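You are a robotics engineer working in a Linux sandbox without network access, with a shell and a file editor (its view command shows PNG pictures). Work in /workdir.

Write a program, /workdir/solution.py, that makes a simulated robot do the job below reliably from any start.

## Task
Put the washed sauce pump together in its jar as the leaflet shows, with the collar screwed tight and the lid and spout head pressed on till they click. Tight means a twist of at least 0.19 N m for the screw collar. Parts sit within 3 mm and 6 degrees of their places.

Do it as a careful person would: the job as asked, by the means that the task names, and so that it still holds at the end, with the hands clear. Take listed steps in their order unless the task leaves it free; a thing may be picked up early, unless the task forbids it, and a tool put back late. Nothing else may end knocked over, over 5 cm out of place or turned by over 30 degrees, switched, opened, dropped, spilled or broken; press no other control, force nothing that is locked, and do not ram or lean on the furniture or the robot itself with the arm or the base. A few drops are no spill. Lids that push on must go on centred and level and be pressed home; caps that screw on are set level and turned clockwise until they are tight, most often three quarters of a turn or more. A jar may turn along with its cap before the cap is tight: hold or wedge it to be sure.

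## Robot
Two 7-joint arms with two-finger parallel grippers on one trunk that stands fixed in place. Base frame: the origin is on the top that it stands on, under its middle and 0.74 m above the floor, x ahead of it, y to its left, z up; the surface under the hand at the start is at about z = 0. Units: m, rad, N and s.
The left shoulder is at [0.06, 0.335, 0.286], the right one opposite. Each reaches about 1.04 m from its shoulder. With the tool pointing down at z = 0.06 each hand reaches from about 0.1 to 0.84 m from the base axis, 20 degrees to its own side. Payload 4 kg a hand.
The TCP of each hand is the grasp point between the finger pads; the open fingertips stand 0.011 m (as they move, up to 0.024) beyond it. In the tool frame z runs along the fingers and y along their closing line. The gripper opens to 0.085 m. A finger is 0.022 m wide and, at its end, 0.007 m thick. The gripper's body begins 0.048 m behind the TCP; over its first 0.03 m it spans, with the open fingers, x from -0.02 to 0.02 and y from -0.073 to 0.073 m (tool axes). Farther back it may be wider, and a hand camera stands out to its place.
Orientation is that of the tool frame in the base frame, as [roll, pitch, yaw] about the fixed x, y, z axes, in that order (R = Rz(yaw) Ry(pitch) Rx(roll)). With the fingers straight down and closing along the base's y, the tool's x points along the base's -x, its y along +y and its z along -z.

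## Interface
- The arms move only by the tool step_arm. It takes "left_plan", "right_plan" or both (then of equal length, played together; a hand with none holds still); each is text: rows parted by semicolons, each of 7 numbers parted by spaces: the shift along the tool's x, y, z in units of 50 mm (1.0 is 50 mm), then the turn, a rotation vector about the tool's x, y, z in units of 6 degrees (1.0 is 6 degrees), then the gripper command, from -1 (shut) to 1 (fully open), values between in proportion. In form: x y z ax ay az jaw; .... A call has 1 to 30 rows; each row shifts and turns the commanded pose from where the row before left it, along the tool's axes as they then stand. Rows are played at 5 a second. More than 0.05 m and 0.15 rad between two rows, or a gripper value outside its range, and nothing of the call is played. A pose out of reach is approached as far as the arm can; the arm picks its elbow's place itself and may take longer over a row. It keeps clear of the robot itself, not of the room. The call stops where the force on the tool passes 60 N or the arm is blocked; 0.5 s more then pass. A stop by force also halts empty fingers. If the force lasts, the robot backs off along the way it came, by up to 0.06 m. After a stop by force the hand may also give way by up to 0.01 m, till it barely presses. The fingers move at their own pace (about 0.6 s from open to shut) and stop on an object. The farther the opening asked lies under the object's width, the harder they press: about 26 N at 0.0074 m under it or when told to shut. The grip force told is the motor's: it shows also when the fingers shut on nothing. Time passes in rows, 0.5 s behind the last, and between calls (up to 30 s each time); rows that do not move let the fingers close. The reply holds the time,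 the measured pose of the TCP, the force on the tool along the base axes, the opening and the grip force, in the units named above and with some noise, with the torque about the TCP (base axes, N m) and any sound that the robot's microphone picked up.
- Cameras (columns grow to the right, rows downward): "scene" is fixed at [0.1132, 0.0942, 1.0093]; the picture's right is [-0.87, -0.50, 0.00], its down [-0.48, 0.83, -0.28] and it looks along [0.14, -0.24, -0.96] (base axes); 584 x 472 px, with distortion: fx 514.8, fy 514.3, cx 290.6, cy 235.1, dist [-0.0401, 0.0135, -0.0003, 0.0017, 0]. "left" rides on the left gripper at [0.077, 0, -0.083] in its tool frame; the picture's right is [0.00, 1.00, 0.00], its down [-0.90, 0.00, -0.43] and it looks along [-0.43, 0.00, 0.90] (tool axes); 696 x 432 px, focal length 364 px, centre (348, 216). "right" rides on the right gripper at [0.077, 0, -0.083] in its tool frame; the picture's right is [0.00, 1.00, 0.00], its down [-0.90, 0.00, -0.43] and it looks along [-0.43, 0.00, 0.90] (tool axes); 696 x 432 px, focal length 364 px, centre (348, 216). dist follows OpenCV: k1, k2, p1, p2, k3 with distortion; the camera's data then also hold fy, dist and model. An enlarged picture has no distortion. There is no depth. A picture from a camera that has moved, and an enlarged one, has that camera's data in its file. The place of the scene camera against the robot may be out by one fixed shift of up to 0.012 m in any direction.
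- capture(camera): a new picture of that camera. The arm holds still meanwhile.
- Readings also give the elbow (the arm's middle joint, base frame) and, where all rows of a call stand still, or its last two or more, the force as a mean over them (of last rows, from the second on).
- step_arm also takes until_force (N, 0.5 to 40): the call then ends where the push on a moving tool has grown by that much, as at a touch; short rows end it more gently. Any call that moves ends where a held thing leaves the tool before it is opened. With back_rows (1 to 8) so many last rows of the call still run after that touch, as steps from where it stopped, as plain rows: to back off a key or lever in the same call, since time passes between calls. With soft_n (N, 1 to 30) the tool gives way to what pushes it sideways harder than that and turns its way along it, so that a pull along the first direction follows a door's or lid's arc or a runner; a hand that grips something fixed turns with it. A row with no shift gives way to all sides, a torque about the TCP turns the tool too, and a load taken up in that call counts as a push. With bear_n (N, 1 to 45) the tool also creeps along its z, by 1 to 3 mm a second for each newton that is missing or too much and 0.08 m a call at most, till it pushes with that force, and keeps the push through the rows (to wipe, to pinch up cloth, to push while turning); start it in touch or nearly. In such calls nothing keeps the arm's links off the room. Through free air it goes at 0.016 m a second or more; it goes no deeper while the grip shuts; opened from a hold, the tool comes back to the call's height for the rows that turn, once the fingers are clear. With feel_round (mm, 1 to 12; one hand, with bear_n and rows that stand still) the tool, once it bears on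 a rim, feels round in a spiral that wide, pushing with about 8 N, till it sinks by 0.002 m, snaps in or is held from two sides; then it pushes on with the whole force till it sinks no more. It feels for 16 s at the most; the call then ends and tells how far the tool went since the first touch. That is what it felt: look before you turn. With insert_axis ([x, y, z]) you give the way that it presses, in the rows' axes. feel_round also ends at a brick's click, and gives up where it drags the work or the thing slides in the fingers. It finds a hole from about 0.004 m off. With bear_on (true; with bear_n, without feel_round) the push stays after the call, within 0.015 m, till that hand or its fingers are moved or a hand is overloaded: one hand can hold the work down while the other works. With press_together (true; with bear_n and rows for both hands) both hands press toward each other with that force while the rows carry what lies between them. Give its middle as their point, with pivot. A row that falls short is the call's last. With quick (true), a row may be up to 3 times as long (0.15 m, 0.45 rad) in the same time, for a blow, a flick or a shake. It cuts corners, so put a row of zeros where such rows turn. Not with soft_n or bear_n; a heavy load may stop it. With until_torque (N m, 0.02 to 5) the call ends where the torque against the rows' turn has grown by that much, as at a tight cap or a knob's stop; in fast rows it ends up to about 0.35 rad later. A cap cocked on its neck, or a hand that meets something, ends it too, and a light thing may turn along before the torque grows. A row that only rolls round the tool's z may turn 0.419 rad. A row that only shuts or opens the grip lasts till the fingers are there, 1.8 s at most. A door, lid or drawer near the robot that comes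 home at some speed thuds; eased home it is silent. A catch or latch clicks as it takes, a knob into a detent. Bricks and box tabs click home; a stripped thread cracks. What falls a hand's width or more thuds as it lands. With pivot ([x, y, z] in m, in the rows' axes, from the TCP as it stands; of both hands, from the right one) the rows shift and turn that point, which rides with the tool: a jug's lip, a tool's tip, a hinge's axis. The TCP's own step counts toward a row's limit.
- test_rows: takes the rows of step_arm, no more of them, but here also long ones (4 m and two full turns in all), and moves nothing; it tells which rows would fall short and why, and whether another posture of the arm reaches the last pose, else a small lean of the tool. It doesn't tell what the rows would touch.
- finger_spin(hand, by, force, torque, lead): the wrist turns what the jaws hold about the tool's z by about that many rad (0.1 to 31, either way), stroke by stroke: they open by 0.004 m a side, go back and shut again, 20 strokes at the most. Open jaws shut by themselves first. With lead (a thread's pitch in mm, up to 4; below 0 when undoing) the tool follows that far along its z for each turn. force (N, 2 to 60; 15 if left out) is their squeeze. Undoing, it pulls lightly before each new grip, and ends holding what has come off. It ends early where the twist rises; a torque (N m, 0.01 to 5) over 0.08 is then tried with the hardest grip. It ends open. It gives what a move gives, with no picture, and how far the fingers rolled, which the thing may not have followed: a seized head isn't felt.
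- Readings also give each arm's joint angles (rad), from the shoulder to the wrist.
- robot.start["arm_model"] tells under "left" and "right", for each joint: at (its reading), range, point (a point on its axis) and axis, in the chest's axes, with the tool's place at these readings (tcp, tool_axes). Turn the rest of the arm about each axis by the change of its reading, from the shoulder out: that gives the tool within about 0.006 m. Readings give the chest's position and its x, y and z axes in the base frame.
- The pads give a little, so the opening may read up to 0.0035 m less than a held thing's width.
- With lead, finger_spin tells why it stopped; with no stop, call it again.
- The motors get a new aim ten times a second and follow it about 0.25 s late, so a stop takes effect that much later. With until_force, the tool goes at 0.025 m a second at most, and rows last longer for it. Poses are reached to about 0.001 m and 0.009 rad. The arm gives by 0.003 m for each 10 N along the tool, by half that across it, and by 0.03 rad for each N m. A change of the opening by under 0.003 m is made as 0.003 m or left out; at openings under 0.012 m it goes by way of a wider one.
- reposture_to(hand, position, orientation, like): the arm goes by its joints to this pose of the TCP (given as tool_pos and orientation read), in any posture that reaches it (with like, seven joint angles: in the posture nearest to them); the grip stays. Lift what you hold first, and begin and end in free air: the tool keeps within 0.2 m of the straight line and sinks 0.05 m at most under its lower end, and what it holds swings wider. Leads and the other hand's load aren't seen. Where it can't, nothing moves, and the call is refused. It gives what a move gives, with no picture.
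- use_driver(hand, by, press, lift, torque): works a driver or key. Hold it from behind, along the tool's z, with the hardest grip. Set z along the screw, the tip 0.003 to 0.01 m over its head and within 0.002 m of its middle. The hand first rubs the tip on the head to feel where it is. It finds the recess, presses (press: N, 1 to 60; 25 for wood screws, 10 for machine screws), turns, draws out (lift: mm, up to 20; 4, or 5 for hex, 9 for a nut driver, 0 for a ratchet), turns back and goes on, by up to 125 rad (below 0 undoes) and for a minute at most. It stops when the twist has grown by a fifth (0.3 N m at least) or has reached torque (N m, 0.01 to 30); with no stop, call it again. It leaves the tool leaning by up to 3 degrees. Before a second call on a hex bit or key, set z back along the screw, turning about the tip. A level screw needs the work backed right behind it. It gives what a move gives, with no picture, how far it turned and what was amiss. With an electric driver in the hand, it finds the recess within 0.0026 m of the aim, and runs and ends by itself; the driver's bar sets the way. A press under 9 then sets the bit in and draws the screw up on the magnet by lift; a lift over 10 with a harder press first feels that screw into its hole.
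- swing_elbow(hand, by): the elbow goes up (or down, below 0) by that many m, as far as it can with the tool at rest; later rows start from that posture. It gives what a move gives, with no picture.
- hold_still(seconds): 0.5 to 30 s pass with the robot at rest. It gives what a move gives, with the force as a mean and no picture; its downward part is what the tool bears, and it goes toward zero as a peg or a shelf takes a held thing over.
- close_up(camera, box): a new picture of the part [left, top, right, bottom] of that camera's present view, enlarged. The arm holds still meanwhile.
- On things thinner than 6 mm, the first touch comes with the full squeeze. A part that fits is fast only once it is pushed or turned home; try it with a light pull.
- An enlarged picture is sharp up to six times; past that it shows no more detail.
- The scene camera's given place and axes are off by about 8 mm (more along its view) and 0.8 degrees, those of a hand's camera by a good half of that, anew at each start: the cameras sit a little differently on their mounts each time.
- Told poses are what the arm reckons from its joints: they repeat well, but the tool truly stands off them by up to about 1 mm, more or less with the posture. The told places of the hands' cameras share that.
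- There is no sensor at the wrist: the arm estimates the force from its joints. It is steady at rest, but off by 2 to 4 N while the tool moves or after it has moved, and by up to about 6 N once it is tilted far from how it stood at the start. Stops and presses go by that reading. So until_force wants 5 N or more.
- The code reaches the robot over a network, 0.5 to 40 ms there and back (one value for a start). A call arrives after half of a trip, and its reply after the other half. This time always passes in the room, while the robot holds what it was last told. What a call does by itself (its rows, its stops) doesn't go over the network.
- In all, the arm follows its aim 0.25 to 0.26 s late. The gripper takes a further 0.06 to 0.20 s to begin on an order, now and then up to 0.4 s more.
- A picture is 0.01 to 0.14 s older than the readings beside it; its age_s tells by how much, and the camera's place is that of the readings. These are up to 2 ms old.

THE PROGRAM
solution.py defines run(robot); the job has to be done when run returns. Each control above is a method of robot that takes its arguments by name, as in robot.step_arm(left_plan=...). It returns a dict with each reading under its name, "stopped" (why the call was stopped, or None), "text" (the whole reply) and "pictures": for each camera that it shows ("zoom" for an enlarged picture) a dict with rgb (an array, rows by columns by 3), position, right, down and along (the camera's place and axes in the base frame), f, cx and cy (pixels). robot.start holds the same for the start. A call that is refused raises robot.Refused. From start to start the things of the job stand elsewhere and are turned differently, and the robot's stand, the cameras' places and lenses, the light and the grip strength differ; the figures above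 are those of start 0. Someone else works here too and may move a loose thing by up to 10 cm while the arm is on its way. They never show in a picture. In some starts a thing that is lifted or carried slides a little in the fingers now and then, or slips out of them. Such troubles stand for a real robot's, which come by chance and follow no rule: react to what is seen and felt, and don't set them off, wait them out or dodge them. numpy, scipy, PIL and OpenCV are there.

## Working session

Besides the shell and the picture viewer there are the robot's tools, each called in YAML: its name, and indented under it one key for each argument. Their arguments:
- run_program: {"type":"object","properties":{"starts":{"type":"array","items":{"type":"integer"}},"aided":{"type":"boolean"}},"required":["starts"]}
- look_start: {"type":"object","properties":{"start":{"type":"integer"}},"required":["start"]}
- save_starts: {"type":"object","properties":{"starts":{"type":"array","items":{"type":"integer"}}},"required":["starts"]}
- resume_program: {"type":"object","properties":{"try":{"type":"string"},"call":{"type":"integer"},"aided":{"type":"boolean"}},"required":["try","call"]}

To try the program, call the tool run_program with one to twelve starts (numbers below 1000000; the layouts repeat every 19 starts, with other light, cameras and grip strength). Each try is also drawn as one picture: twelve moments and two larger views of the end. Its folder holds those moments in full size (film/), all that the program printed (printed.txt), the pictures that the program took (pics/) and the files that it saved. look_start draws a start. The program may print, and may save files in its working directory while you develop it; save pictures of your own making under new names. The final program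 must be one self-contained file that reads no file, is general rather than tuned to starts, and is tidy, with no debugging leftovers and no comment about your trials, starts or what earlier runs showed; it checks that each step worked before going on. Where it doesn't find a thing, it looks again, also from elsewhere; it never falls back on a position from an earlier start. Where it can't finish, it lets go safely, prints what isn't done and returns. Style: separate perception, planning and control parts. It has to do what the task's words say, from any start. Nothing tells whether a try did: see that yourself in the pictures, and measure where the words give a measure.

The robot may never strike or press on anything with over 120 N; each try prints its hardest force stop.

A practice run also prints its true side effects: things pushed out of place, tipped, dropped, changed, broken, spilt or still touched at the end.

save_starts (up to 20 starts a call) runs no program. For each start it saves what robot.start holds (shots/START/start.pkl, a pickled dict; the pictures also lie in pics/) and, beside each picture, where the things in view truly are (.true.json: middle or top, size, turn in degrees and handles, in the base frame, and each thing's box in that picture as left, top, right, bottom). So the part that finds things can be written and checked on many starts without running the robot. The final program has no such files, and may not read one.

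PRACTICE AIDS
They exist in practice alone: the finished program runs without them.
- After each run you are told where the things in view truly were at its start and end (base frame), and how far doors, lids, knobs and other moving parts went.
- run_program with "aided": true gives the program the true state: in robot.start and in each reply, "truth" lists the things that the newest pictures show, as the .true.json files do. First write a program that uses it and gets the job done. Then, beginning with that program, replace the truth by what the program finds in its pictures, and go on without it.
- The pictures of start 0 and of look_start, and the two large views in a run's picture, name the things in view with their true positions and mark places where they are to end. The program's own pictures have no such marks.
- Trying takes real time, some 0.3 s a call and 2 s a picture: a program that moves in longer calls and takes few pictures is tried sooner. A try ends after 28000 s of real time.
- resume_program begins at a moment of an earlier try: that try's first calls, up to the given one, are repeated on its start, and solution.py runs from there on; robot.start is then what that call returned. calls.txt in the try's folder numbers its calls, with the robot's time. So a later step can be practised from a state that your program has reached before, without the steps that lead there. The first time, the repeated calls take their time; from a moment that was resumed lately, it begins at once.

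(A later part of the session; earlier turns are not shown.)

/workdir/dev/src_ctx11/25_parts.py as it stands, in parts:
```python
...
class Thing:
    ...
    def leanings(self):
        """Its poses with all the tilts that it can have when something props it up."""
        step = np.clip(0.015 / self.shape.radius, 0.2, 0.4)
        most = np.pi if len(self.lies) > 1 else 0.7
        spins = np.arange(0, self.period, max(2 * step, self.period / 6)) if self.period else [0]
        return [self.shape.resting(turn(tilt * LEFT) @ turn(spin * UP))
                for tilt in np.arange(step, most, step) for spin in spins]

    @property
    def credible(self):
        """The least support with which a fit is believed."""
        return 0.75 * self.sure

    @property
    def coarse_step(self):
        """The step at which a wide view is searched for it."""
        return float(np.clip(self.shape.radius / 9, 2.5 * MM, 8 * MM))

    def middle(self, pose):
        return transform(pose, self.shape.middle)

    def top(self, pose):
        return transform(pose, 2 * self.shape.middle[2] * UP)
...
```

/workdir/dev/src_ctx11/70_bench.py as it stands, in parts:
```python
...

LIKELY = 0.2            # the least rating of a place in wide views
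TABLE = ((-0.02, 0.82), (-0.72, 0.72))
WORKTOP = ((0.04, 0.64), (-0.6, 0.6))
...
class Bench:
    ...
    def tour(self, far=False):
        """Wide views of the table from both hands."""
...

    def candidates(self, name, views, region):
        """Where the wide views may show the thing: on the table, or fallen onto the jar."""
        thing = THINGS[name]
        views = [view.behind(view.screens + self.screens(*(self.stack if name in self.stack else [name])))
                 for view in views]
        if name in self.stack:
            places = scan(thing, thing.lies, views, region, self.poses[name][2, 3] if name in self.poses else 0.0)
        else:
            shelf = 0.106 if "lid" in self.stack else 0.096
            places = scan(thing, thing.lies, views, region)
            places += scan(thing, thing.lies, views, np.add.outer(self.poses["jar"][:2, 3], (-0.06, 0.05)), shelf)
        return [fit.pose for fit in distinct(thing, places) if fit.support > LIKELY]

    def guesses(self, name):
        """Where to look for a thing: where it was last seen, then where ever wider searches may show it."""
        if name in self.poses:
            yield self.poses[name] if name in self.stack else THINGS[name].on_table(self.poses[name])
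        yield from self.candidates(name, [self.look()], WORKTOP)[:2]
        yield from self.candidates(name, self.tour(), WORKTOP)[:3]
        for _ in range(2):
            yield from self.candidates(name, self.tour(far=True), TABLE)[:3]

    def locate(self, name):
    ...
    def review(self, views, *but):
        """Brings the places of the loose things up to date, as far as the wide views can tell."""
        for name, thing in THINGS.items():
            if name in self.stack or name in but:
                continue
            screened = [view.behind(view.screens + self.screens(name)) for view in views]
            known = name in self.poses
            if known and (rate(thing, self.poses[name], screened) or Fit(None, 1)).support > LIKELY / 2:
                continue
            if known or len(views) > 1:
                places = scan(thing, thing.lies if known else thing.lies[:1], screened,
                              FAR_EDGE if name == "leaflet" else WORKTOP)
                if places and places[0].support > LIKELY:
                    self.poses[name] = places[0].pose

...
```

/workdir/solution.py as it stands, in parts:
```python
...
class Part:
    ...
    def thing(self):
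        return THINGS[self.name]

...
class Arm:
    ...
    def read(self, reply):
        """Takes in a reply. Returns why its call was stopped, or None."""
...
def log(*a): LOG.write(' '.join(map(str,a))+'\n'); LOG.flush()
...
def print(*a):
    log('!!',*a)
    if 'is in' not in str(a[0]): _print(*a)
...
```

run_program:
  starts: [156,346,365,384]
  aided: true

```text
start 156: the program ran to its end; ended at 296 s after 108 calls; force stops 0; side effects: none; picture: runs/056_start156/film.png
truly, at the start (base frame, m): sauce jar middle [0.362, 0.089, 0.05], turned 86.0 degrees; pump barrel middle [0.417, -0.105, 0.061], turned 143.0 degrees; valve ball middle [0.291, -0.237, 0.009], turned 178.0 degrees; pump spring middle [0.542, -0.015, 0.029], turned -106.0 degrees; pump plunger middle [0.494, -0.191, 0.048], turned 116.0 degrees; guide bush middle [0.128, -0.061, 0.009], turned 56.0 degrees; portion ring middle [0.393, -0.307, 0.008], turned -178.0 degrees; jar lid middle [0.226, 0.257, 0.017], turned 179.0 degrees; screw collar middle [0.356, 0.32, 0.018], turned 156.0 degrees; spout head middle [0.473, 0.472, 0.016], turned 80.0 degrees; leaflet middle [0.673, 0.103, 0.133], turned -91.0 degrees; ball rest middle [0.309, -0.035, 0.01], turned -90.0 degrees
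truly, at the end (base frame, m): sauce jar middle [0.362, 0.089, 0.05], turned 86.0 degrees; pump barrel middle [0.417, -0.105, 0.061], turned 143.0 degrees; valve ball middle [0.291, -0.237, 0.009], turned 178.0 degrees; pump spring middle [0.542, -0.015, 0.029], turned -106.0 degrees; pump plunger middle [0.494, -0.191, 0.048], turned 116.0 degrees; guide bush middle [0.128, -0.061, 0.009], turned 56.0 degrees; portion ring middle [0.393, -0.307, 0.008], turned -178.0 degrees; jar lid middle [0.226, 0.257, 0.017], turned 179.0 degrees; screw collar middle [0.356, 0.32, 0.018], turned 156.0 degrees; spout head middle [0.473, 0.472, 0.016], turned 80.0 degrees
Stopped: survey only. Not put in: lid, barrel, ball, spring, plunger, bush, collar, ring, spout.

start 346: the program ran to its end; ended at 302 s after 117 calls; force stops 0; side effects: none; picture: runs/056_start346/film.png
truly, at the start (base frame, m): sauce jar middle [0.362, 0.089, 0.05], turned 86.0 degrees; pump barrel middle [0.417, -0.105, 0.061], turned 143.0 degrees; valve ball middle [0.291, -0.237, 0.009], turned 178.0 degrees; pump spring middle [0.542, -0.015, 0.029], turned -106.0 degrees; pump plunger middle [0.494, -0.191, 0.048], turned 116.0 degrees; guide bush middle [0.128, -0.061, 0.009], turned 56.0 degrees; portion ring middle [0.393, -0.307, 0.008], turned -178.0 degrees; jar lid middle [0.226, 0.257, 0.017], turned 179.0 degrees; screw collar middle [0.356, 0.32, 0.018], turned 156.0 degrees; spout head middle [0.473, 0.472, 0.016], turned 80.0 degrees; leaflet middle [0.673, 0.103, 0.133], turned -91.0 degrees; ball rest middle [0.309, -0.035, 0.01], turned -90.0 degrees
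truly, at the end (base frame, m): sauce jar middle [0.362, 0.089, 0.05], turned 86.0 degrees; pump barrel middle [0.417, -0.105, 0.061], turned 143.0 degrees; valve ball middle [0.291, -0.237, 0.009], turned 178.0 degrees; pump spring middle [0.542, -0.015, 0.029], turned -106.0 degrees; pump plunger middle [0.494, -0.191, 0.048], turned 116.0 degrees; guide bush middle [0.128, -0.061, 0.009], turned 56.0 degrees; portion ring middle [0.393, -0.307, 0.008], turned -178.0 degrees; jar lid middle [0.226, 0.257, 0.017], turned 179.0 degrees; screw collar middle [0.356, 0.32, 0.018], turned 156.0 degrees; spout head middle [0.473, 0.472, 0.016], turned 80.0 degrees
Stopped: survey only. Not put in: lid, barrel, ball, spring, plunger, bush, collar, ring, spout.

start 365: the program ran to its end; ended at 303 s after 117 calls; force stops 0; side effects: none; picture: runs/056_start365/film.png
truly, at the start (base frame, m): sauce jar middle [0.362, 0.089, 0.05], turned 86.0 degrees; pump barrel middle [0.417, -0.105, 0.061], turned 143.0 degrees; valve ball middle [0.291, -0.237, 0.009], turned 178.0 degrees; pump spring middle [0.542, -0.015, 0.029], turned -106.0 degrees; pump plunger middle [0.494, -0.191, 0.048], turned 116.0 degrees; guide bush middle [0.128, -0.061, 0.009], turned 56.0 degrees; portion ring middle [0.393, -0.307, 0.008], turned -178.0 degrees; jar lid middle [0.226, 0.257, 0.017], turned 179.0 degrees; screw collar middle [0.356, 0.32, 0.018], turned 156.0 degrees; spout head middle [0.473, 0.472, 0.016], turned 80.0 degrees; leaflet middle [0.673, 0.103, 0.133], turned -91.0 degrees; ball rest middle [0.309, -0.035, 0.01], turned -90.0 degrees
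truly, at the end (base frame, m): sauce jar middle [0.362, 0.089, 0.05], turned 86.0 degrees; pump barrel middle [0.417, -0.105, 0.061], turned 143.0 degrees; valve ball middle [0.291, -0.237, 0.009], turned 178.0 degrees; pump spring middle [0.542, -0.015, 0.029], turned -106.0 degrees; pump plunger middle [0.494, -0.191, 0.048], turned 116.0 degrees; guide bush middle [0.128, -0.061, 0.009], turned 56.0 degrees; portion ring middle [0.393, -0.307, 0.008], turned -178.0 degrees; jar lid middle [0.226, 0.257, 0.017], turned 179.0 degrees; screw collar middle [0.356, 0.32, 0.018], turned 156.0 degrees; spout head middle [0.473, 0.472, 0.016], turned 80.0 degrees
Stopped: survey only. Not put in: lid, barrel, ball, spring, plunger, bush, collar, ring, spout.

start 384: the program ran to its end; ended at 298 s after 110 calls; force stops 0; side effects: none; picture: runs/056_start384/film.png
truly, at the start (base frame, m): sauce jar middle [0.362, 0.089, 0.05], turned 86.0 degrees; pump barrel middle [0.417, -0.105, 0.061], turned 143.0 degrees; valve ball middle [0.291, -0.237, 0.009], turned 178.0 degrees; pump spring middle [0.542, -0.015, 0.029], turned -106.0 degrees; pump plunger middle [0.494, -0.191, 0.048], turned 116.0 degrees; guide bush middle [0.128, -0.061, 0.009], turned 56.0 degrees; portion ring middle [0.393, -0.307, 0.008], turned -178.0 degrees; jar lid middle [0.226, 0.257, 0.017], turned 179.0 degrees; screw collar middle [0.356, 0.32, 0.018], turned 156.0 degrees; spout head middle [0.473, 0.472, 0.016], turned 80.0 degrees; leaflet middle [0.673, 0.103, 0.133], turned -91.0 degrees; ball rest middle [0.309, -0.035, 0.01], turned -90.0 degrees
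truly, at the end (base frame, m): sauce jar middle [0.362, 0.089, 0.05], turned 86.0 degrees; pump barrel middle [0.417, -0.105, 0.061], turned 143.0 degrees; valve ball middle [0.291, -0.237, 0.009], turned 178.0 degrees; pump spring middle [0.542, -0.015, 0.029], turned -106.0 degrees; pump plunger middle [0.494, -0.191, 0.048], turned 116.0 degrees; guide bush middle [0.128, -0.061, 0.009], turned 56.0 degrees; portion ring middle [0.393, -0.307, 0.008], turned -178.0 degrees; jar lid middle [0.226, 0.257, 0.017], turned 179.0 degrees; screw collar middle [0.356, 0.32, 0.018], turned 156.0 degrees; spout head middle [0.473, 0.472, 0.016], turned 80.0 degrees
Stopped: survey only. Not put in: lid, barrel, ball, spring, plunger, bush, collar, ring, spout.
```

```bash
cd /workdir; cp dev/solution_v4.py solution.py; grep -h "F scan" runs/056_start156/log.txt | cut -c1-170; echo; grep -h "F scan spring" runs/056_start3*/log.txt | cut -c1-170; echo; python3 - <<'EOF'
import glob,re,collections,numpy as np
T=collections.defaultdict(lambda:[[],[]])
for f in sorted(glob.glob('runs/0[345]*/log.txt')):
    txt=open(f).read().split('== lid')[0]
    for m in re.finditer(r'F scan (\w+) views 8 (.*) cpu',txt):
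        for c in m[2].split(' ; '):
            w=c.split()
            if len(w)>4 and w[1]=='err': T[m[1]][int(np.linalg.norm([float(x) for x in w[2:5]])>15)].append(float(w[0]))
for n,(a,b) in T.items(): print(n,len(a),'true low',sorted(a)[:5],'med',np.median(a),'| false high',sorted(b)[::-1][:6])
EOF
```

```text
   F scan jar views 1 0.64 err 0.1 -5.2 0.3 tilt 0.0/0 dyaw 0.6 ; 0.43 err 8.2 -120.9 -0.1 tilt 0.0/0 dyaw 0.6 cpu 2.0
   F scan leaflet views 8 0.61 err 0.5 -0.7 -0.1 tilt 0.4/0 dyaw 0.8 ; 0.42 err 0.9 -112.4 -0.5 tilt 0.0/0 dyaw 0.2 cpu 2.6
   F scan lid views 8 0.60 err -0.1 0.3 0.2 tilt 0.1/0 dyaw -0.1 ; 0.16 err 43.0 -6.3 0.0 tilt 0.1/0 dyaw -7.6 cpu 6.2
   F scan spout views 8 0.61 err -0.1 -0.5 -0.0 tilt 0.0/0 dyaw -0.1 ; 0.46 err -4.0 -12.4 -0.2 tilt 0.1/0 dyaw -22.0 cpu 3.1
   F scan bush views 8 0.80 err 1.0 -0.8 -0.4 tilt 0.0/0 cpu 1.2
   F scan ring views 8 0.74 err 0.9 -1.9 0.1 tilt 0.0/0 cpu 1.2
   F scan collar views 8 0.71 err 0.6 -1.1 -0.0 tilt 0.1/0 ; 0.15 err 69.5 -434.2 0.0 tilt 0.1/0 cpu 2.6
   F scan barrel views 8 0.64 err -0.2 -0.2 0.4 tilt 0.0/0 ; 0.16 err 144.3 84.0 0.0 tilt 0.0/0 cpu 3.2
   F scan rest views 8 0.57 err 0.7 -0.4 -0.5 tilt 0.1/0 dyaw -0.4 ; 0.18 err -4.6 61.6 -0.0 tilt 0.0/0 dyaw -2.2 cpu 9.1
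   F scan spring views 8 0.20 err 1.0 -0.1 0.0 tilt 0.0/0 ; 0.08 err -483.3 -420.7 -0.0 tilt 0.1/0 cpu 4.7
   F scan plunger views 8 0.39 err 0.6 -0.0 -0.0 tilt 0.2/0 ; 0.25 err -198.8 283.4 0.0 tilt 0.1/0 cpu 3.4
   F scan ball views 8 0.42 err -0.1 0.8 -0.1 tilt 0.0/0 ; 0.21 err 136.0 254.6 -0.1 tilt 0.0/0 cpu 3.1

   F scan spring views 8 0.21 err -0.8 -0.2 0.0 tilt 0.1/0 ; 0.11 err -465.0 -382.8 0.0 tilt 0.1/0 cpu 5.0
   F scan spring views 8 0.22 err 0.5 0.5 0.0 tilt 0.0/0 ; 0.07 err -485.2 -417.9 0.0 tilt 0.0/0 cpu 5.1
   F scan spring views 8 0.24 err 1.3 0.8 0.0 tilt 0.0/0 ; 0.08 err -511.0 496.0 0.0 tilt 0.0/0 cpu 5.0

leaflet 56 true low [0.54, 0.54, 0.55, 0.56, 0.57] med 0.605 | false high [0.52, 0.5, 0.5, 0.49, 0.48, 0.48]
lid 63 true low [0.26, 0.26, 0.27, 0.27, 0.28] med 0.61 | false high [0.3, 0.29, 0.27, 0.26, 0.26, 0.26]
spout 63 true low [0.44, 0.46, 0.46, 0.46, 0.47] med 0.61 | false high [0.64, 0.52, 0.5, 0.49, 0.49, 0.48]
bush 64 true low [0.13, 0.14, 0.15, 0.18, 0.21] med 0.77 | false high [0.23, 0.05]
ring 56 true low [0.19, 0.52, 0.52, 0.65, 0.65] med 0.74 | false high [0.11, 0.05, 0.05, 0.03]
collar 55 true low [0.6, 0.64, 0.64, 0.67, 0.68] med 0.72 | false high [0.33, 0.33, 0.3, 0.29, 0.28, 0.28]
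barrel 56 true low [0.3, 0.56, 0.58, 0.58, 0.58] med 0.645 | false high [0.21, 0.2, 0.2, 0.19, 0.19, 0.17]
rest 55 true low [0.54, 0.55, 0.55, 0.55, 0.55] med 0.57 | false high [0.4, 0.38, 0.36, 0.31, 0.29, 0.29]
spring 55 true low [0.2, 0.21, 0.22, 0.24, 0.25] med 0.33 | false high [0.27, 0.26, 0.25, 0.25, 0.24, 0.23]
plunger 55 true low [0.35, 0.35, 0.36, 0.36, 0.36] med 0.4 | false high [0.35, 0.33, 0.3, 0.28, 0.25, 0.25]
ball 55 true low [0.33, 0.33, 0.37, 0.37, 0.39] med 0.44 | false high [0.51, 0.45, 0.44, 0.39, 0.35, 0.35]
jar 7 true low [0.2, 0.23, 0.57, 0.61, 0.65] med 0.61 | false high [0.38, 0.37, 0.33]
```

```bash
cd /workdir; python3 - <<'EOF'
p='src/25_parts.py'; s=open(p).read()
s=s.replace('''    @property
    def coarse_step(self):''','''    @property
    def likely(self):
        """The least rating in wide views with which a place is taken seriously."""
        return self.sure / 3

    @property
    def coarse_step(self):''')
open(p,'w').write(s)
p='src/70_bench.py'; s=open(p).read()
s=s.replace("LIKELY = 0.2            # the least rating of a place in wide views\n","")
s=s.replace('''    def candidates(self, name, views, region):
        """Where the wide views may show the thing: on the table, or fallen onto the jar."""''','''    def candidates(self, name, views, region, strictness=1.0):
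        """Where the wide views may show the thing: on the table, or fallen onto the jar."""''')
s=s.replace("if fit.support > LIKELY]","if fit.support > strictness * thing.likely]")
s=s.replace('''        for _ in range(2):
            yield from self.candidates(name, self.tour(far=True), TABLE)[:3]
''','''        for count, strictness in ((3, 0.6), (5, 0.3)):
            yield from self.candidates(name, self.tour(far=True), TABLE, strictness)[:count]
''')
s=s.replace(".support > LIKELY / 2:",".support > thing.likely / 2:").replace("places[0].support > LIKELY:","places[0].support > thing.likely:")
open(p,'w').write(s)
EOF
diff -r dev/src_ctx11 src; grep -n LIKELY src/*; python3 dev/build.py; awk 'length>120' solution.py | wc -l; python3 -c "import solution"; cp solution.py dev/solution_v5.py
```

```text
diff -r dev/src_ctx11/25_parts.py src/25_parts.py
38a39,43
>     def likely(self):
>         """The least rating in wide views with which a place is taken seriously."""
>         return self.sure / 3
> 
>     @property
diff -r dev/src_ctx11/70_bench.py src/70_bench.py
5d4
< LIKELY = 0.2            # the least rating of a place in wide views
129c128
<     def candidates(self, name, views, region):
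---
>     def candidates(self, name, views, region, strictness=1.0):
140c139
<         return [fit.pose for fit in distinct(thing, places) if fit.support > LIKELY]
---
>         return [fit.pose for fit in distinct(thing, places) if fit.support > strictness * thing.likely]
148,149c147,148
<         for _ in range(2):
<             yield from self.candidates(name, self.tour(far=True), TABLE)[:3]
---
>         for count, strictness in ((3, 0.6), (5, 0.3)):
>             yield from self.candidates(name, self.tour(far=True), TABLE, strictness)[:count]
201c200
<             if known and (rate(thing, self.poses[name], screened) or Fit(None, 1)).support > LIKELY / 2:
---
>             if known and (rate(thing, self.poses[name], screened) or Fit(None, 1)).support > thing.likely / 2:
206c205
<                 if places and places[0].support > LIKELY:
---
>                 if places and places[0].support > thing.likely:
2042 lines
0
```

run_program:
  starts: [156,164,165,166,167,168,169,170]

```text
start 156: the program ran to its end; ended at 1216 s after 590 calls; force stops 0; side effects: none; picture: runs/057_start156/film.png
truly, at the start (base frame, m): sauce jar middle [0.362, 0.089, 0.05], turned 86.0 degrees; pump barrel middle [0.417, -0.105, 0.061], turned 143.0 degrees; valve ball middle [0.291, -0.237, 0.009], turned 178.0 degrees; pump spring middle [0.542, -0.015, 0.029], turned -106.0 degrees; pump plunger middle [0.494, -0.191, 0.048], turned 116.0 degrees; guide bush middle [0.128, -0.061, 0.009], turned 56.0 degrees; portion ring middle [0.393, -0.307, 0.008], turned -178.0 degrees; jar lid middle [0.226, 0.257, 0.017], turned 179.0 degrees; screw collar middle [0.356, 0.32, 0.018], turned 156.0 degrees; spout head middle [0.473, 0.472, 0.016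], turned 80.0 degrees; leaflet middle [0.673, 0.103, 0.133], turned -91.0 degrees; ball rest middle [0.309, -0.035, 0.01], turned -90.0 degrees
truly, at the end (base frame, m): sauce jar middle [0.362, 0.089, 0.05], turned 86.0 degrees; portion ring middle [0.362, 0.089, 0.158], turned -123.0 degrees; jar lid middle [0.362, 0.089, 0.109], turned 176.0 degrees; screw collar middle [0.362, 0.089, 0.132], turned 128.0 degrees; spout head middle [0.398, 0.086, 0.196], turned 86.0 degrees
The lid is in.
The barrel is in.
The ball is in.
The spring is in.
The plunger is in.
The bush is in.
The collar is in.
ring: it is no longer where it was seen
The ring is in.
spout: stopped in row 12 (left hand): the held thing left the tool; the commanded pose is now the measured one
The spout is in.

start 164: the program ran to its end; ended at 1322 s after 623 calls; force stops 0; side effects: none; picture: runs/057_start164/film.png
truly, at the start (base frame, m): sauce jar middle [0.457, 0.086, 0.05], turned -3.0 degrees; pump barrel middle [0.385, -0.377, 0.061], turned 55.0 degrees; valve ball middle [0.448, -0.327, 0.009], turned 109.0 degrees; pump spring middle [0.319, 0.141, 0.029], turned -136.0 degrees; pump plunger middle [0.293, -0.173, 0.048], turned 34.0 degrees; guide bush middle [0.383, -0.134, 0.009], turned -9.0 degrees; portion ring middle [0.474, -0.116, 0.008], turned -107.0 degrees; jar lid middle [0.232, 0.274, 0.017], turned -3.0 degrees; screw collar middle [0.307, 0.388, 0.018], turned -167.0 degrees; spout head middle [0.397, 0.241, 0.016], turned -141.0 degrees; leaflet middle [0.665, 0.047, 0.133], turned -88.0 degrees; ball rest middle [0.309, -0.085, 0.01], turned -90.0 degrees
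truly, at the end (base frame, m): sauce jar middle [0.457, 0.086, 0.05], turned -3.0 degrees; pump plunger middle [0.457, 0.086, 0.146], turned 30.0 degrees; portion ring middle [0.457, 0.085, 0.158], turned -75.0 degrees; jar lid middle [0.457, 0.086, 0.109], turned -3.0 degrees; screw collar middle [0.457, 0.086, 0.132], turned 167.0 degrees; spout head middle [0.455, 0.05, 0.196], turned -3.0 degrees
The lid is in.
The barrel is in.
The ball is in.
The spring is in.
The plunger is in.
The bush is in.
The collar is in.
The ring is in.
The spout is in.

start 165: the program ran to its end; ended at 1143 s after 561 calls; force stops 0; side effects: none; picture: runs/057_start165/film.png
truly, at the start (base frame, m): sauce jar middle [0.421, 0.108, 0.05], turned -24.0 degrees; pump barrel middle [0.545, -0.114, 0.061], turned 156.0 degrees; valve ball middle [0.511, 0.245, 0.009], turned 27.0 degrees; pump spring middle [0.232, 0.082, 0.029], turned 15.0 degrees; pump plunger middle [0.53, -0.181, 0.048], turned -174.0 degrees; guide bush middle [0.202, -0.192, 0.009], turned 73.0 degrees; portion ring middle [0.395, -0.182, 0.008], turned -153.0 degrees; jar lid middle [0.345, 0.299, 0.017], turned -87.0 degrees; screw collar middle [0.211, 0.404, 0.018], turned -10.0 degrees; spout head middle [0.398, 0.436, 0.016], turned -132.0 degrees; leaflet middle [0.65, 0.202, 0.133], turned -86.0 degrees; ball rest middle [0.309, -0.035, 0.01], turned -90.0 degrees
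truly, at the end (base frame, m): sauce jar middle [0.422, 0.108, 0.05], turned -24.0 degrees; portion ring middle [0.422, 0.107, 0.158], turned -128.0 degrees; jar lid middle [0.422, 0.108, 0.109], turned -114.0 degrees; screw collar middle [0.422, 0.108, 0.132], turned -69.0 degrees; spout head middle [0.407, 0.074, 0.196], turned -24.0 degrees
The lid is in.
The barrel is in.
The ball is in.
The spring is in.
The plunger is in.
The bush is in.
The collar is in.
ring: it is no longer where it was seen
The ring is in.
The spout is in.

start 166: the program ran to its end; ended at 1578 s after 736 calls; force stops 0; side effects: none; picture: runs/057_start166/film.png
truly, at the start (base frame, m): sauce jar middle [0.373, 0.006, 0.05], turned -106.0 degrees; pump barrel middle [0.534, -0.05, 0.061], turned -59.0 degrees; valve ball middle [0.26, -0.317, 0.009], turned 60.0 degrees; pump spring middle [0.23, -0.077, 0.029], turned -23.0 degrees; pump plunger middle [0.152, -0.083, 0.048], turned 56.0 degrees; guide bush middle [0.495, -0.302, 0.009], turned 118.0 degrees; portion ring middle [0.363, -0.39, 0.008], turned 131.0 degrees; jar lid middle [0.312, 0.233, 0.017], turned -95.0 degrees; screw collar middle [0.444, 0.402, 0.018], turned 87.0 degrees; spout head middle [0.483, 0.272, 0.016], turned -156.0 degrees; leaflet middle [0.688, 0.005, 0.133], turned -90.0 degrees; ball rest middle [0.309, -0.135, 0.01], turned -90.0 degrees
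truly, at the end (base frame, m): sauce jar middle [0.373, 0.006, 0.05], turned -106.0 degrees; portion ring middle [0.374, 0.005, 0.16], turned -166.0 degrees; jar lid middle [0.373, 0.006, 0.11], turned -106.0 degrees; screw collar middle [0.373, 0.006, 0.133], turned 27.0 degrees; spout head middle [0.339, 0.015, 0.197], turned -106.0 degrees
lid: stopped in row 14 (left hand): the held thing left the tool; the commanded pose is now the measured one
The lid is in.
The barrel is in.
The ball is in.
The spring is in.
plunger: stopped in row 6 (right hand): the held thing left the tool; the commanded pose is now the measured one
The plunger is in.
The bush is in.
The collar is in.
ring: it is no longer where it was seen
The ring is in.
spout: stopped in row 23 (left hand): the held thing left the tool; the commanded pose is now the measured one
The spout is in.

start 167: the program ran to its end; ended at 1093 s after 540 calls; force stops 0; side effects: none; picture: runs/057_start167/film.png
truly, at the start (base frame, m): sauce jar middle [0.289, 0.047, 0.05], turned -177.0 degrees; pump barrel middle [0.339, -0.096, 0.061], turned -116.0 degrees; valve ball middle [0.272, -0.285, 0.009], turned 126.0 degrees; pump spring middle [0.394, -0.301, 0.029], turned -119.0 degrees; pump plunger middle [0.396, -0.247, 0.048], turned 54.0 degrees; guide bush middle [0.422, -0.123, 0.009], turned -12.0 degrees; portion ring middle [0.227, -0.174, 0.008], turned -168.0 degrees; jar lid middle [0.42, 0.35, 0.017], turned 84.0 degrees; screw collar middle [0.233, 0.261, 0.018], turned -3.0 degrees; spout head middle [0.445, 0.067, 0.016], turned 30.0 degrees; leaflet middle [0.619, 0.054, 0.133], turned -87.0 degrees; ball rest middle [0.259, -0.085, 0.01], turned -90.0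 degrees
truly, at the end (base frame, m): sauce jar middle [0.289, 0.047, 0.05], turned -177.0 degrees; pump plunger middle [0.289, 0.048, 0.146], turned 83.0 degrees; portion ring middle [0.29, 0.048, 0.158], turned -139.0 degrees; jar lid middle [0.289, 0.047, 0.109], turned 3.0 degrees; screw collar middle [0.289, 0.047, 0.132], turned -23.0 degrees; spout head middle [0.287, 0.084, 0.196], turned -177.0 degrees
The lid is in.
The barrel is in.
The ball is in.
The spring is in.
The plunger is in.
The bush is in.
The collar is in.
The ring is in.
The spout is in.

start 168: the program ran to its end; ended at 1154 s after 569 calls; force stops 0; side effects: none; picture: runs/057_start168/film.png
truly, at the start (base frame, m): sauce jar middle [0.412, 0.029, 0.05], turned -36.0 degrees; pump barrel middle [0.141, 0.025, 0.061], turned -170.0 degrees; valve ball middle [0.452, -0.24, 0.009], turned -103.0 degrees; pump spring middle [0.262, 0.007, 0.029], turned 86.0 degrees; pump plunger middle [0.195, -0.13, 0.048], turned 84.0 degrees; portion ring middle [0.437, -0.308, 0.008], turned 47.0 degrees; jar lid middle [0.431, 0.393, 0.017], turned 3.0 degrees; screw collar middle [0.296, 0.236, 0.018], turned 107.0 degrees; spout head middle [0.193, 0.17, 0.016], turned -44.0 degrees; leaflet middle [0.649, -0.039, 0.133], turned -93.0 degrees; ball rest middle [0.309, -0.135, 0.01], turned -90.0 degrees
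truly, at the end (base frame, m): sauce jar middle [0.412, 0.029, 0.05], turned -36.0 degrees; pump plunger middle [0.412, 0.029, 0.146], turned 114.0 degrees; portion ring middle [0.413, 0.029, 0.158], turned 73.0 degrees; jar lid middle [0.412, 0.029, 0.109], turned -36.0 degrees; screw collar middle [0.412, 0.029, 0.132], turned 108.0 degrees; spout head middle [0.391, 0.0, 0.195], turned -36.0 degrees
lid: stopped in row 5 (left hand): the held thing left the tool; the commanded pose is now the measured one
The lid is in.
The barrel is in.
The ball is in.
The spring is in.
The plunger is in.
The bush is in.
The collar is in.
The ring is in.
The spout is in.

start 169: the program ran to its end; ended at 1100 s after 544 calls; force stops 0; side effects: none; picture: runs/057_start169/film.png
truly, at the start (base frame, m): sauce jar middle [0.363, 0.127, 0.05], turned -156.0 degrees; pump barrel middle [0.497, -0.033, 0.061], turned 18.0 degrees; valve ball middle [0.232, 0.195, 0.009], turned -68.0 degrees; pump spring middle [0.35, -0.355, 0.029], turned 26.0 degrees; pump plunger middle [0.386, -0.014, 0.048], turned 35.0 degrees; guide bush middle [0.193, -0.067, 0.009], turned -179.0 degrees; portion ring middle [0.51, 0.08, 0.008], turned 55.0 degrees; jar lid middle [0.465, 0.345, 0.017], turned 170.0 degrees; screw collar middle [0.519, 0.195, 0.018], turned -59.0 degrees; spout head middle [0.202, 0.36, 0.016], turned -56.0 degrees; ball rest middle [0.309, -0.085, 0.01], turned -90.0 degrees; leaflet middle [0.68, 0.04, 0.133], turned -91.0 degrees
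truly, at the end (base frame, m): sauce jar middle [0.363, 0.127, 0.05], turned -156.0 degrees; portion ring middle [0.363, 0.128, 0.158], turned 52.0 degrees; jar lid middle [0.363, 0.127, 0.109], turned 114.0 degrees; screw collar middle [0.363, 0.127, 0.132], turned -83.0 degrees; spout head middle [0.348, 0.16, 0.196], turned -156.0 degrees
The lid is in.
The barrel is in.
The ball is in.
The spring is in.
The plunger is in.
The bush is in.
The collar is in.
The ring is in.
The spout is in.

start 170: the program ran to its end; ended at 1112 s after 549 calls; force stops 0; side effects: none; picture: runs/057_start170/film.png
truly, at the start (base frame, m): sauce jar middle [0.194, -0.018, 0.05], turned 175.0 degrees; pump barrel middle [0.331, -0.27, 0.061], turned -170.0 degrees; valve ball middle [0.352, -0.45, 0.009], turned -37.0 degrees; pump spring middle [0.408, -0.294, 0.029], turned 11.0 degrees; pump plunger middle [0.289, -0.176, 0.048], turned 52.0 degrees; guide bush middle [0.149, -0.275, 0.009], turned -27.0 degrees; portion ring middle [0.266, -0.3, 0.008], turned 130.0 degrees; jar lid middle [0.401, -0.091, 0.017], turned -175.0 degrees; screw collar middle [0.25, 0.176, 0.018], turned -154.0 degrees; spout head middle [0.382, 0.057, 0.016], turned 47.0 degrees; leaflet middle [0.592, -0.079, 0.133], turned -89.0 degrees; ball rest middle [0.259, -0.235, 0.01], turned -90.0 degrees
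truly, at the end (base frame, m): sauce jar middle [0.194, -0.018, 0.05], turned 175.0 degrees; portion ring middle [0.194, -0.017, 0.158], turned 159.0 degrees; jar lid middle [0.194, -0.018, 0.109], turned 175.0 degrees; screw collar middle [0.194, -0.018, 0.132], turned -156.0 degrees; spout head middle [0.197, 0.018, 0.196], turned 175.0 degrees; ball rest middle [0.259, -0.235, 0.01], turned -90.0 degrees
The lid is in.
The barrel is in.
The ball is in.
The spring is in.
The plunger is in.
The bush is in.
The collar is in.
The ring is in.
The spout is in.
```

run_program:
  starts: [171,172,173,174,175,176,177,178,179,180,181,182]

```text
start 171: the program ran to its end; ended at 1161 s after 563 calls; force stops 0; side effects: none; picture: runs/058_start171/film.png
truly, at the start (base frame, m): sauce jar middle [0.41, -0.096, 0.05], turned -88.0 degrees; pump barrel middle [0.349, -0.364, 0.061], turned -33.0 degrees; valve ball middle [0.395, 0.048, 0.009], turned 100.0 degrees; pump spring middle [0.468, -0.237, 0.029], turned -12.0 degrees; pump plunger middle [0.18, -0.252, 0.048], turned 142.0 degrees; guide bush middle [0.191, -0.399, 0.009], turned 133.0 degrees; portion ring middle [0.222, -0.081, 0.008], turned -18.0 degrees; jar lid middle [0.241, 0.066, 0.017], turned -13.0 degrees; screw collar middle [0.415, 0.256, 0.018], turned -153.0 degrees; spout head middle [0.417, 0.107, 0.016], turned -77.0 degrees; ball rest middle [0.309, -0.235, 0.01], turned -90.0 degrees; leaflet middle [0.677, -0.12, 0.133], turned -88.0 degrees
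truly, at the end (base frame, m): sauce jar middle [0.41, -0.096, 0.05], turned -88.0 degrees; pump plunger middle [0.41, -0.096, 0.146], turned 141.0 degrees; portion ring middle [0.41, -0.096, 0.158], turned -49.0 degrees; jar lid middle [0.41, -0.096, 0.109], turned 2.0 degrees; screw collar middle [0.41, -0.096, 0.132], turned 180.0 degrees; spout head middle [0.374, -0.098, 0.196], turned -88.0 degrees; ball rest middle [0.309, -0.235, 0.01], turned -90.0 degrees
The lid is in.
The barrel is in.
The ball is in.
The spring is in.
The plunger is in.
The bush is in.
The collar is in.
The ring is in.
The spout is in.

start 172: the program ran to its end; ended at 1090 s after 540 calls; force stops 0; side effects: none; picture: runs/058_start172/film.png
truly, at the start (base frame, m): sauce jar middle [0.277, 0.047, 0.05], turned 79.0 degrees; pump barrel middle [0.333, -0.242, 0.061], turned -131.0 degrees; valve ball middle [0.544, -0.025, 0.009], turned -121.0 degrees; pump spring middle [0.45, -0.048, 0.029], turned -52.0 degrees; pump plunger middle [0.504, -0.132, 0.048], turned 45.0 degrees; guide bush middle [0.434, -0.154, 0.009], turned 100.0 degrees; portion ring middle [0.342, -0.368, 0.008], turned 117.0 degrees; jar lid middle [0.306, 0.237, 0.017], turned 160.0 degrees; screw collar middle [0.477, 0.02, 0.018], turned 110.0 degrees; spout head middle [0.482, 0.333, 0.016], turned -177.0 degrees; leaflet middle [0.675, 0.035, 0.133], turned -89.0 degrees; ball rest middle [0.309, -0.135, 0.01], turned -90.0 degrees
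truly, at the end (base frame, m): sauce jar middle [0.277, 0.047, 0.05], turned 79.0 degrees; portion ring middle [0.278, 0.046, 0.158], turned 177.0 degrees; jar lid middle [0.277, 0.047, 0.109], turned 170.0 degrees; screw collar middle [0.277, 0.047, 0.132], turned 90.0 degrees; spout head middle [0.313, 0.041, 0.196], turned 80.0 degrees
The lid is in.
The barrel is in.
The ball is in.
The spring is in.
The plunger is in.
The bush is in.
The collar is in.
The ring is in.
The spout is in.

start 173: the program ran to its end; ended at 1124 s after 563 calls; force stops 0; side effects: none; picture: runs/058_start173/film.png
truly, at the start (base frame, m): sauce jar middle [0.368, 0.01, 0.05], turned 172.0 degrees; pump barrel middle [0.377, 0.154, 0.061], turned -26.0 degrees; valve ball middle [0.414, -0.35, 0.009], turned 172.0 degrees; pump spring middle [0.186, -0.04, 0.029], turned 101.0 degrees; pump plunger middle [0.516, -0.112, 0.048], turned 108.0 degrees; guide bush middle [0.381, -0.146, 0.009], turned 136.0 degrees; portion ring middle [0.331, -0.381, 0.008], turned 178.0 degrees; jar lid middle [0.188, 0.2, 0.017], turned -117.0 degrees; screw collar middle [0.361, 0.281, 0.018], turned -106.0 degrees; spout head middle [0.296, 0.43, 0.016], turned 149.0 degrees; leaflet middle [0.67, 0.066, 0.133], turned -94.0 degrees; ball rest middle [0.309, -0.135, 0.01], turned -90.0 degrees
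truly, at the end (base frame, m): sauce jar middle [0.368, 0.01, 0.05], turned 172.0 degrees; portion ring middle [0.368, 0.01, 0.158], turned -138.0 degrees; jar lid middle [0.368, 0.01, 0.109], turned -98.0 degrees; screw collar middle [0.368, 0.01, 0.132], turned -136.0 degrees; spout head middle [0.372, 0.046, 0.195], turned 172.0 degrees
The lid is in.
The barrel is in.
The ball is in.
The spring is in.
The plunger is in.
bush: it is no longer where it was seen
The bush is in.
The collar is in.
The ring is in.
The spout is in.

start 174: the program ran to its end; ended at 1185 s after 575 calls; force stops 0; side effects: none; picture: runs/058_start174/film.png
truly, at the start (base frame, m): sauce jar middle [0.268, -0.021, 0.05], turned -94.0 degrees; pump barrel middle [0.412, -0.33, 0.061], turned -94.0 degrees; valve ball middle [0.44, 0.031, 0.009], turned -136.0 degrees; pump spring middle [0.185, -0.278, 0.029], turned -121.0 degrees; pump plunger middle [0.432, -0.416, 0.048], turned 85.0 degrees; guide bush middle [0.428, -0.104, 0.009], turned 67.0 degrees; portion ring middle [0.385, -0.222, 0.008], turned -120.0 degrees; jar lid middle [0.241, 0.162, 0.017], turned -106.0 degrees; screw collar middle [0.377, 0.326, 0.018], turned 143.0 degrees; spout head middle [0.422, 0.141, 0.016], turned -100.0 degrees; leaflet middle [0.609, -0.105, 0.133], turned -89.0 degrees; ball rest middle [0.259, -0.185, 0.01], turned -90.0 degrees
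truly, at the end (base frame, m): sauce jar middle [0.268, -0.021, 0.05], turned -94.0 degrees; portion ring middle [0.269, -0.022, 0.158], turned -89.0 degrees; jar lid middle [0.268, -0.021, 0.109], turned -94.0 degrees; screw collar middle [0.268, -0.021, 0.132], turned 89.0 degrees; spout head middle [0.233, -0.02, 0.196], turned -93.0 degrees
lid: it is no longer where it was seen
The lid is in.
The barrel is in.
The ball is in.
The spring is in.
The plunger is in.
The bush is in.
The collar is in.
The ring is in.
The spout is in.

start 175: the program ran to its end; ended at 1108 s after 548 calls; force stops 0; side effects: none; picture: runs/058_start175/film.png
truly, at the start (base frame, m): sauce jar middle [0.362, 0.089, 0.05], turned 86.0 degrees; pump barrel middle [0.417, -0.105, 0.061], turned 143.0 degrees; valve ball middle [0.291, -0.237, 0.009], turned 178.0 degrees; pump spring middle [0.542, -0.015, 0.029], turned -106.0 degrees; pump plunger middle [0.494, -0.191, 0.048], turned 116.0 degrees; guide bush middle [0.128, -0.061, 0.009], turned 56.0 degrees; portion ring middle [0.393, -0.307, 0.008], turned -178.0 degrees; jar lid middle [0.226, 0.257, 0.017], turned 179.0 degrees; screw collar middle [0.356, 0.32, 0.018], turned 156.0 degrees; spout head middle [0.473, 0.472, 0.016], turned 80.0 degrees; leaflet middle [0.673, 0.103, 0.133], turned -91.0 degrees; ball rest middle [0.309, -0.035, 0.01], turned -90.0 degrees
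truly, at the end (base frame, m): sauce jar middle [0.362, 0.089, 0.05], turned 86.0 degrees; portion ring middle [0.362, 0.089, 0.158], turned -119.0 degrees; jar lid middle [0.362, 0.089, 0.109], turned 176.0 degrees; screw collar middle [0.362, 0.089, 0.132], turned 129.0 degrees; spout head middle [0.397, 0.087, 0.196], turned 87.0 degrees
The lid is in.
The barrel is in.
The ball is in.
The spring is in.
The plunger is in.
The bush is in.
The collar is in.
The ring is in.
The spout is in.

start 176: the program ran to its end; ended at 1122 s after 551 calls; force stops 0; side effects: none; picture: runs/058_start176/film.png
truly, at the start (base frame, m): sauce jar middle [0.332, 0.124, 0.05], turned -13.0 degrees; pump barrel middle [0.331, -0.139, 0.061], turned 112.0 degrees; valve ball middle [0.45, -0.239, 0.009], turned 41.0 degrees; pump spring middle [0.425, -0.159, 0.029], turned 99.0 degrees; pump plunger middle [0.18, -0.231, 0.048], turned 165.0 degrees; guide bush middle [0.172, -0.111, 0.009], turned -38.0 degrees; portion ring middle [0.478, -0.031, 0.008], turned -111.0 degrees; jar lid middle [0.339, 0.335, 0.017], turned -101.0 degrees; screw collar middle [0.483, 0.326, 0.018], turned -43.0 degrees; spout head middle [0.162, 0.226, 0.016], turned -173.0 degrees; leaflet middle [0.656, 0.098, 0.133], turned -88.0 degrees; ball rest middle [0.309, -0.035, 0.01], turned -90.0 degrees
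truly, at the end (base frame, m): sauce jar middle [0.332, 0.124, 0.05], turned -13.0 degrees; pump plunger middle [0.332, 0.124, 0.146], turned -165.0 degrees; portion ring middle [0.332, 0.124, 0.158], turned -111.0 degrees; jar lid middle [0.332, 0.124, 0.109], turned -103.0 degrees; screw collar middle [0.332, 0.124, 0.132], turned -70.0 degrees; spout head middle [0.324, 0.089, 0.196], turned -12.0 degrees
The lid is in.
The barrel is in.
The ball is in.
The spring is in.
The plunger is in.
The bush is in.
The collar is in.
The ring is in.
The spout is in.

start 177: the program ran to its end; ended at 1191 s after 589 calls; force stops 0; side effects: none; picture: runs/058_start177/film.png
truly, at the start (base frame, m): sauce jar middle [0.221, 0.073, 0.05], turned -6.0 degrees; pump barrel middle [0.396, -0.321, 0.061], turned -28.0 degrees; valve ball middle [0.399, -0.071, 0.009], turned 8.0 degrees; pump spring middle [0.465, -0.177, 0.029], turned -58.0 degrees; pump plunger middle [0.352, -0.064, 0.048], turned -80.0 degrees; guide bush middle [0.345, -0.135, 0.009], turned -79.0 degrees; portion ring middle [0.482, -0.051, 0.008], turned 156.0 degrees; jar lid middle [0.3, 0.242, 0.017], turned 177.0 degrees; screw collar middle [0.473, 0.224, 0.018], turned -179.0 degrees; spout head middle [0.391, 0.099, 0.016], turned -38.0 degrees; ball rest middle [0.259, -0.085, 0.01], turned -90.0 degrees; leaflet middle [0.638, 0.055, 0.133], turned -90.0 degrees
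truly, at the end (base frame, m): sauce jar middle [0.221, 0.073, 0.05], turned -6.0 degrees; portion ring middle [0.222, 0.072, 0.158], turned 125.0 degrees; jar lid middle [0.221, 0.073, 0.109], turned 174.0 degrees; screw collar middle [0.221, 0.073, 0.132], turned 155.0 degrees; spout head middle [0.218, 0.037, 0.196], turned -6.0 degrees
The lid is in.
The barrel is in.
The ball is in.
The spring is in.
The plunger is in.
bush: it is no longer where it was seen
The bush is in.
The collar is in.
The ring is in.
The spout is in.

start 178: the program ran to its end; ended at 1090 s after 540 calls; force stops 0; side effects: none; picture: runs/058_start178/film.png
truly, at the start (base frame, m): sauce jar middle [0.299, -0.049, 0.05], turned -101.0 degrees; pump barrel middle [0.434, -0.183, 0.061], turned 80.0 degrees; valve ball middle [0.229, -0.302, 0.009], turned -110.0 degrees; pump spring middle [0.152, 0.062, 0.029], turned -114.0 degrees; pump plunger middle [0.157, -0.131, 0.048], turned -173.0 degrees; guide bush middle [0.325, -0.334, 0.009], turned -25.0 degrees; portion ring middle [0.407, -0.298, 0.008], turned 130.0 degrees; jar lid middle [0.24, 0.162, 0.017], turned 176.0 degrees; screw collar middle [0.449, -0.03, 0.018], turned -127.0 degrees; spout head middle [0.397, 0.23, 0.016], turned 118.0 degrees; leaflet middle [0.628, 0.006, 0.133], turned -91.0 degrees; ball rest middle [0.259, -0.185, 0.01], turned -90.0 degrees
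truly, at the end (base frame, m): sauce jar middle [0.299, -0.049, 0.05], turned -101.0 degrees; portion ring middle [0.299, -0.049, 0.158], turned 160.0 degrees; jar lid middle [0.299, -0.049, 0.109], turned 169.0 degrees; screw collar middle [0.299, -0.049, 0.132], turned -127.0 degrees; spout head middle [0.264, -0.042, 0.196], turned -101.0 degrees
The lid is in.
The barrel is in.
The ball is in.
The spring is in.
The plunger is in.
The bush is in.
The collar is in.
The ring is in.
The spout is in.

start 179: the program ran to its end; ended at 1074 s after 534 calls; force stops 0; side effects: none; picture: runs/058_start179/film.png
truly, at the start (base frame, m): sauce jar middle [0.282, -0.002, 0.05], turned 83.0 degrees; pump barrel middle [0.436, -0.042, 0.061], turned -120.0 degrees; valve ball middle [0.289, -0.427, 0.009], turned 63.0 degrees; pump spring middle [0.295, -0.272, 0.029], turned 148.0 degrees; pump plunger middle [0.422, -0.211, 0.048], turned -95.0 degrees; guide bush middle [0.348, -0.326, 0.009], turned -176.0 degrees; portion ring middle [0.264, -0.407, 0.008], turned 144.0 degrees; jar lid middle [0.226, 0.219, 0.017], turned -126.0 degrees; screw collar middle [0.195, 0.371, 0.018], turned 125.0 degrees; spout head middle [0.433, 0.358, 0.016], turned 68.0 degrees; leaflet middle [0.682, -0.039, 0.133], turned -89.0 degrees; ball rest middle [0.309, -0.135, 0.01], turned -90.0 degrees
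truly, at the end (base frame, m): sauce jar middle [0.282, -0.002, 0.05], turned 83.0 degrees; portion ring middle [0.282, -0.001, 0.158], turned -125.0 degrees; jar lid middle [0.282, -0.002, 0.109], turned -97.0 degrees; screw collar middle [0.282, -0.002, 0.132], turned 98.0 degrees; spout head middle [0.318, -0.006, 0.196], turned 83.0 degrees
The lid is in.
The barrel is in.
The ball is in.
The spring is in.
The plunger is in.
The bush is in.
The collar is in.
The ring is in.
The spout is in.

start 180: the program ran to its end; ended at 2140 s after 894 calls; force stops 0; side effects: none; picture: runs/058_start180/film.png
truly, at the start (base frame, m): sauce jar middle [0.385, 0.001, 0.05], turned 169.0 degrees; pump barrel middle [0.353, -0.24, 0.061], turned 26.0 degrees; valve ball middle [0.331, -0.374, 0.009], turned 11.0 degrees; pump spring middle [0.211, 0.016, 0.029], turned 122.0 degrees; pump plunger middle [0.092, -0.217, 0.048], turned -110.0 degrees; guide bush middle [0.251, -0.333, 0.009], turned -127.0 degrees; portion ring middle [0.142, 0.007, 0.008], turned -94.0 degrees; jar lid middle [0.189, 0.147, 0.017], turned 14.0 degrees; screw collar middle [0.387, 0.265, 0.018], turned 0.0 degrees; spout head middle [0.485, 0.375, 0.016], turned -119.0 degrees; leaflet middle [0.622, 0.04, 0.133], turned -88.0 degrees; ball rest middle [0.259, -0.135, 0.01], turned -90.0 degrees
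truly, at the end (base frame, m): sauce jar middle [0.385, 0.001, 0.05], turned 169.0 degrees; pump barrel middle [0.385, 0.0, 0.075], turned 50.0 degrees; pump spring middle [0.385, 0.001, 0.069], turned 151.0 degrees; pump plunger middle [0.031, -0.253, 0.01], turned -52.0 degrees; guide bush middle [0.251, -0.333, 0.009], turned -127.0 degrees; portion ring middle [0.142, 0.007, 0.008], turned -94.0 degrees; jar lid middle [0.385, 0.001, 0.109], turned -11.0 degrees; screw collar middle [0.387, 0.265, 0.018], turned 0.0 degrees; spout head middle [0.485, 0.375, 0.016], turned -119.0 degrees
lid: it is no longer where it was seen
The lid is in.
The barrel is in.
The ball is in.
The spring is in.
plunger: stopped in row 5 (right hand): the held thing left the tool; the commanded pose is now the measured one
plunger: neither hand can take it where it lies
plunger: neither hand can take it where it lies
plunger: neither hand can take it where it lies
plunger: neither hand can take it where it lies
plunger: neither hand can take it where it lies
plunger: neither hand can take it where it lies
plunger: neither hand can take it where it lies
plunger: neither hand can take it where it lies
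plunger: neither hand can take it where it lies
plunger: neither hand can take it where it lies
plunger: neither hand can take it where it lies
plunger: neither hand can take it where it lies
plunger: neither hand can take it where it lies
plunger: neither hand can take it where it lies
plunger: neither hand can take it where it lies
Stopped: the plunger would not go in. Not put in: plunger, bush, collar, ring, spout.

start 181: the program ran to its end; ended at 1144 s after 562 calls; force stops 0; side effects: none; picture: runs/058_start181/film.png
truly, at the start (base frame, m): sauce jar middle [0.243, -0.022, 0.05], turned 73.0 degrees; pump barrel middle [0.169, -0.374, 0.061], turned 64.0 degrees; valve ball middle [0.376, -0.434, 0.009], turned -53.0 degrees; pump spring middle [0.444, -0.336, 0.029], turned -146.0 degrees; pump plunger middle [0.383, -0.151, 0.048], turned 95.0 degrees; guide bush middle [0.274, -0.261, 0.009], turned 124.0 degrees; portion ring middle [0.319, -0.182, 0.008], turned -81.0 degrees; jar lid middle [0.127, 0.172, 0.017], turned 110.0 degrees; screw collar middle [0.214, 0.315, 0.018], turned -163.0 degrees; spout head middle [0.392, 0.115, 0.016], turned 83.0 degrees; leaflet middle [0.592, -0.021, 0.133], turned -84.0 degrees
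truly, at the end (base frame, m): sauce jar middle [0.243, -0.022, 0.05], turned 73.0 degrees; pump plunger middle [0.243, -0.022, 0.146], turned 125.0 degrees; portion ring middle [0.243, -0.023, 0.158], turned -50.0 degrees; jar lid middle [0.243, -0.022, 0.109], turned 73.0 degrees; screw collar middle [0.243, -0.022, 0.132], turned 139.0 degrees; spout head middle [0.277, -0.032, 0.196], turned 73.0 degrees
The lid is in.
The barrel is in.
The ball is in.
The spring is in.
The plunger is in.
The bush is in.
The collar is in.
The ring is in.
spout: it is no longer where it was seen
The spout is in.

start 182: the program ran to its end; ended at 2036 s after 959 calls; force stops 0; side effects: none; picture: runs/058_start182/film.png
truly, at the start (base frame, m): sauce jar middle [0.205, 0.094, 0.05], turned 9.0 degrees; pump barrel middle [0.326, -0.196, 0.061], turned -163.0 degrees; valve ball middle [0.425, -0.14, 0.009], turned -142.0 degrees; pump spring middle [0.095, -0.201, 0.029], turned -164.0 degrees; pump plunger middle [0.4, -0.204, 0.048], turned -77.0 degrees; guide bush middle [0.396, -0.052, 0.009], turned -80.0 degrees; portion ring middle [0.467, 0.027, 0.008], turned 123.0 degrees; jar lid middle [0.243, 0.316, 0.017], turned 160.0 degrees; screw collar middle [0.437, 0.205, 0.018], turned 78.0 degrees; spout head middle [0.38, 0.081, 0.016], turned -33.0 degrees; ball rest middle [0.259, -0.085, 0.01], turned -90.0 degrees; leaflet middle [0.638, 0.055, 0.133], turned -90.0 degrees
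truly, at the end (base frame, m): sauce jar middle [0.209, 0.091, 0.05], turned 8.0 degrees; pump barrel middle [0.2, 0.095, 0.167], turned -159.0 degrees; valve ball middle [0.425, -0.14, 0.009], turned -142.0 degrees; pump spring middle [0.095, -0.201, 0.029], turned -164.0 degrees; pump plunger middle [0.4, -0.204, 0.048], turned -77.0 degrees; guide bush middle [0.396, -0.052, 0.009], turned -80.0 degrees; portion ring middle [0.467, 0.027, 0.008], turned 123.0 degrees; jar lid middle [0.2, 0.095, 0.117], turned 69.0 degrees; screw collar middle [0.437, 0.205, 0.018], turned 78.0 degrees; spout head middle [0.38, 0.081, 0.016], turned -33.0 degrees
The lid is in.
barrel: the lid is not where it was
barrel: the lid is not where it was
barrel: the lid is not where it was
Stopped: the lid is nowhere to be seen. Not put in: barrel, ball, spring, plunger, bush, collar, ring, spout.
```

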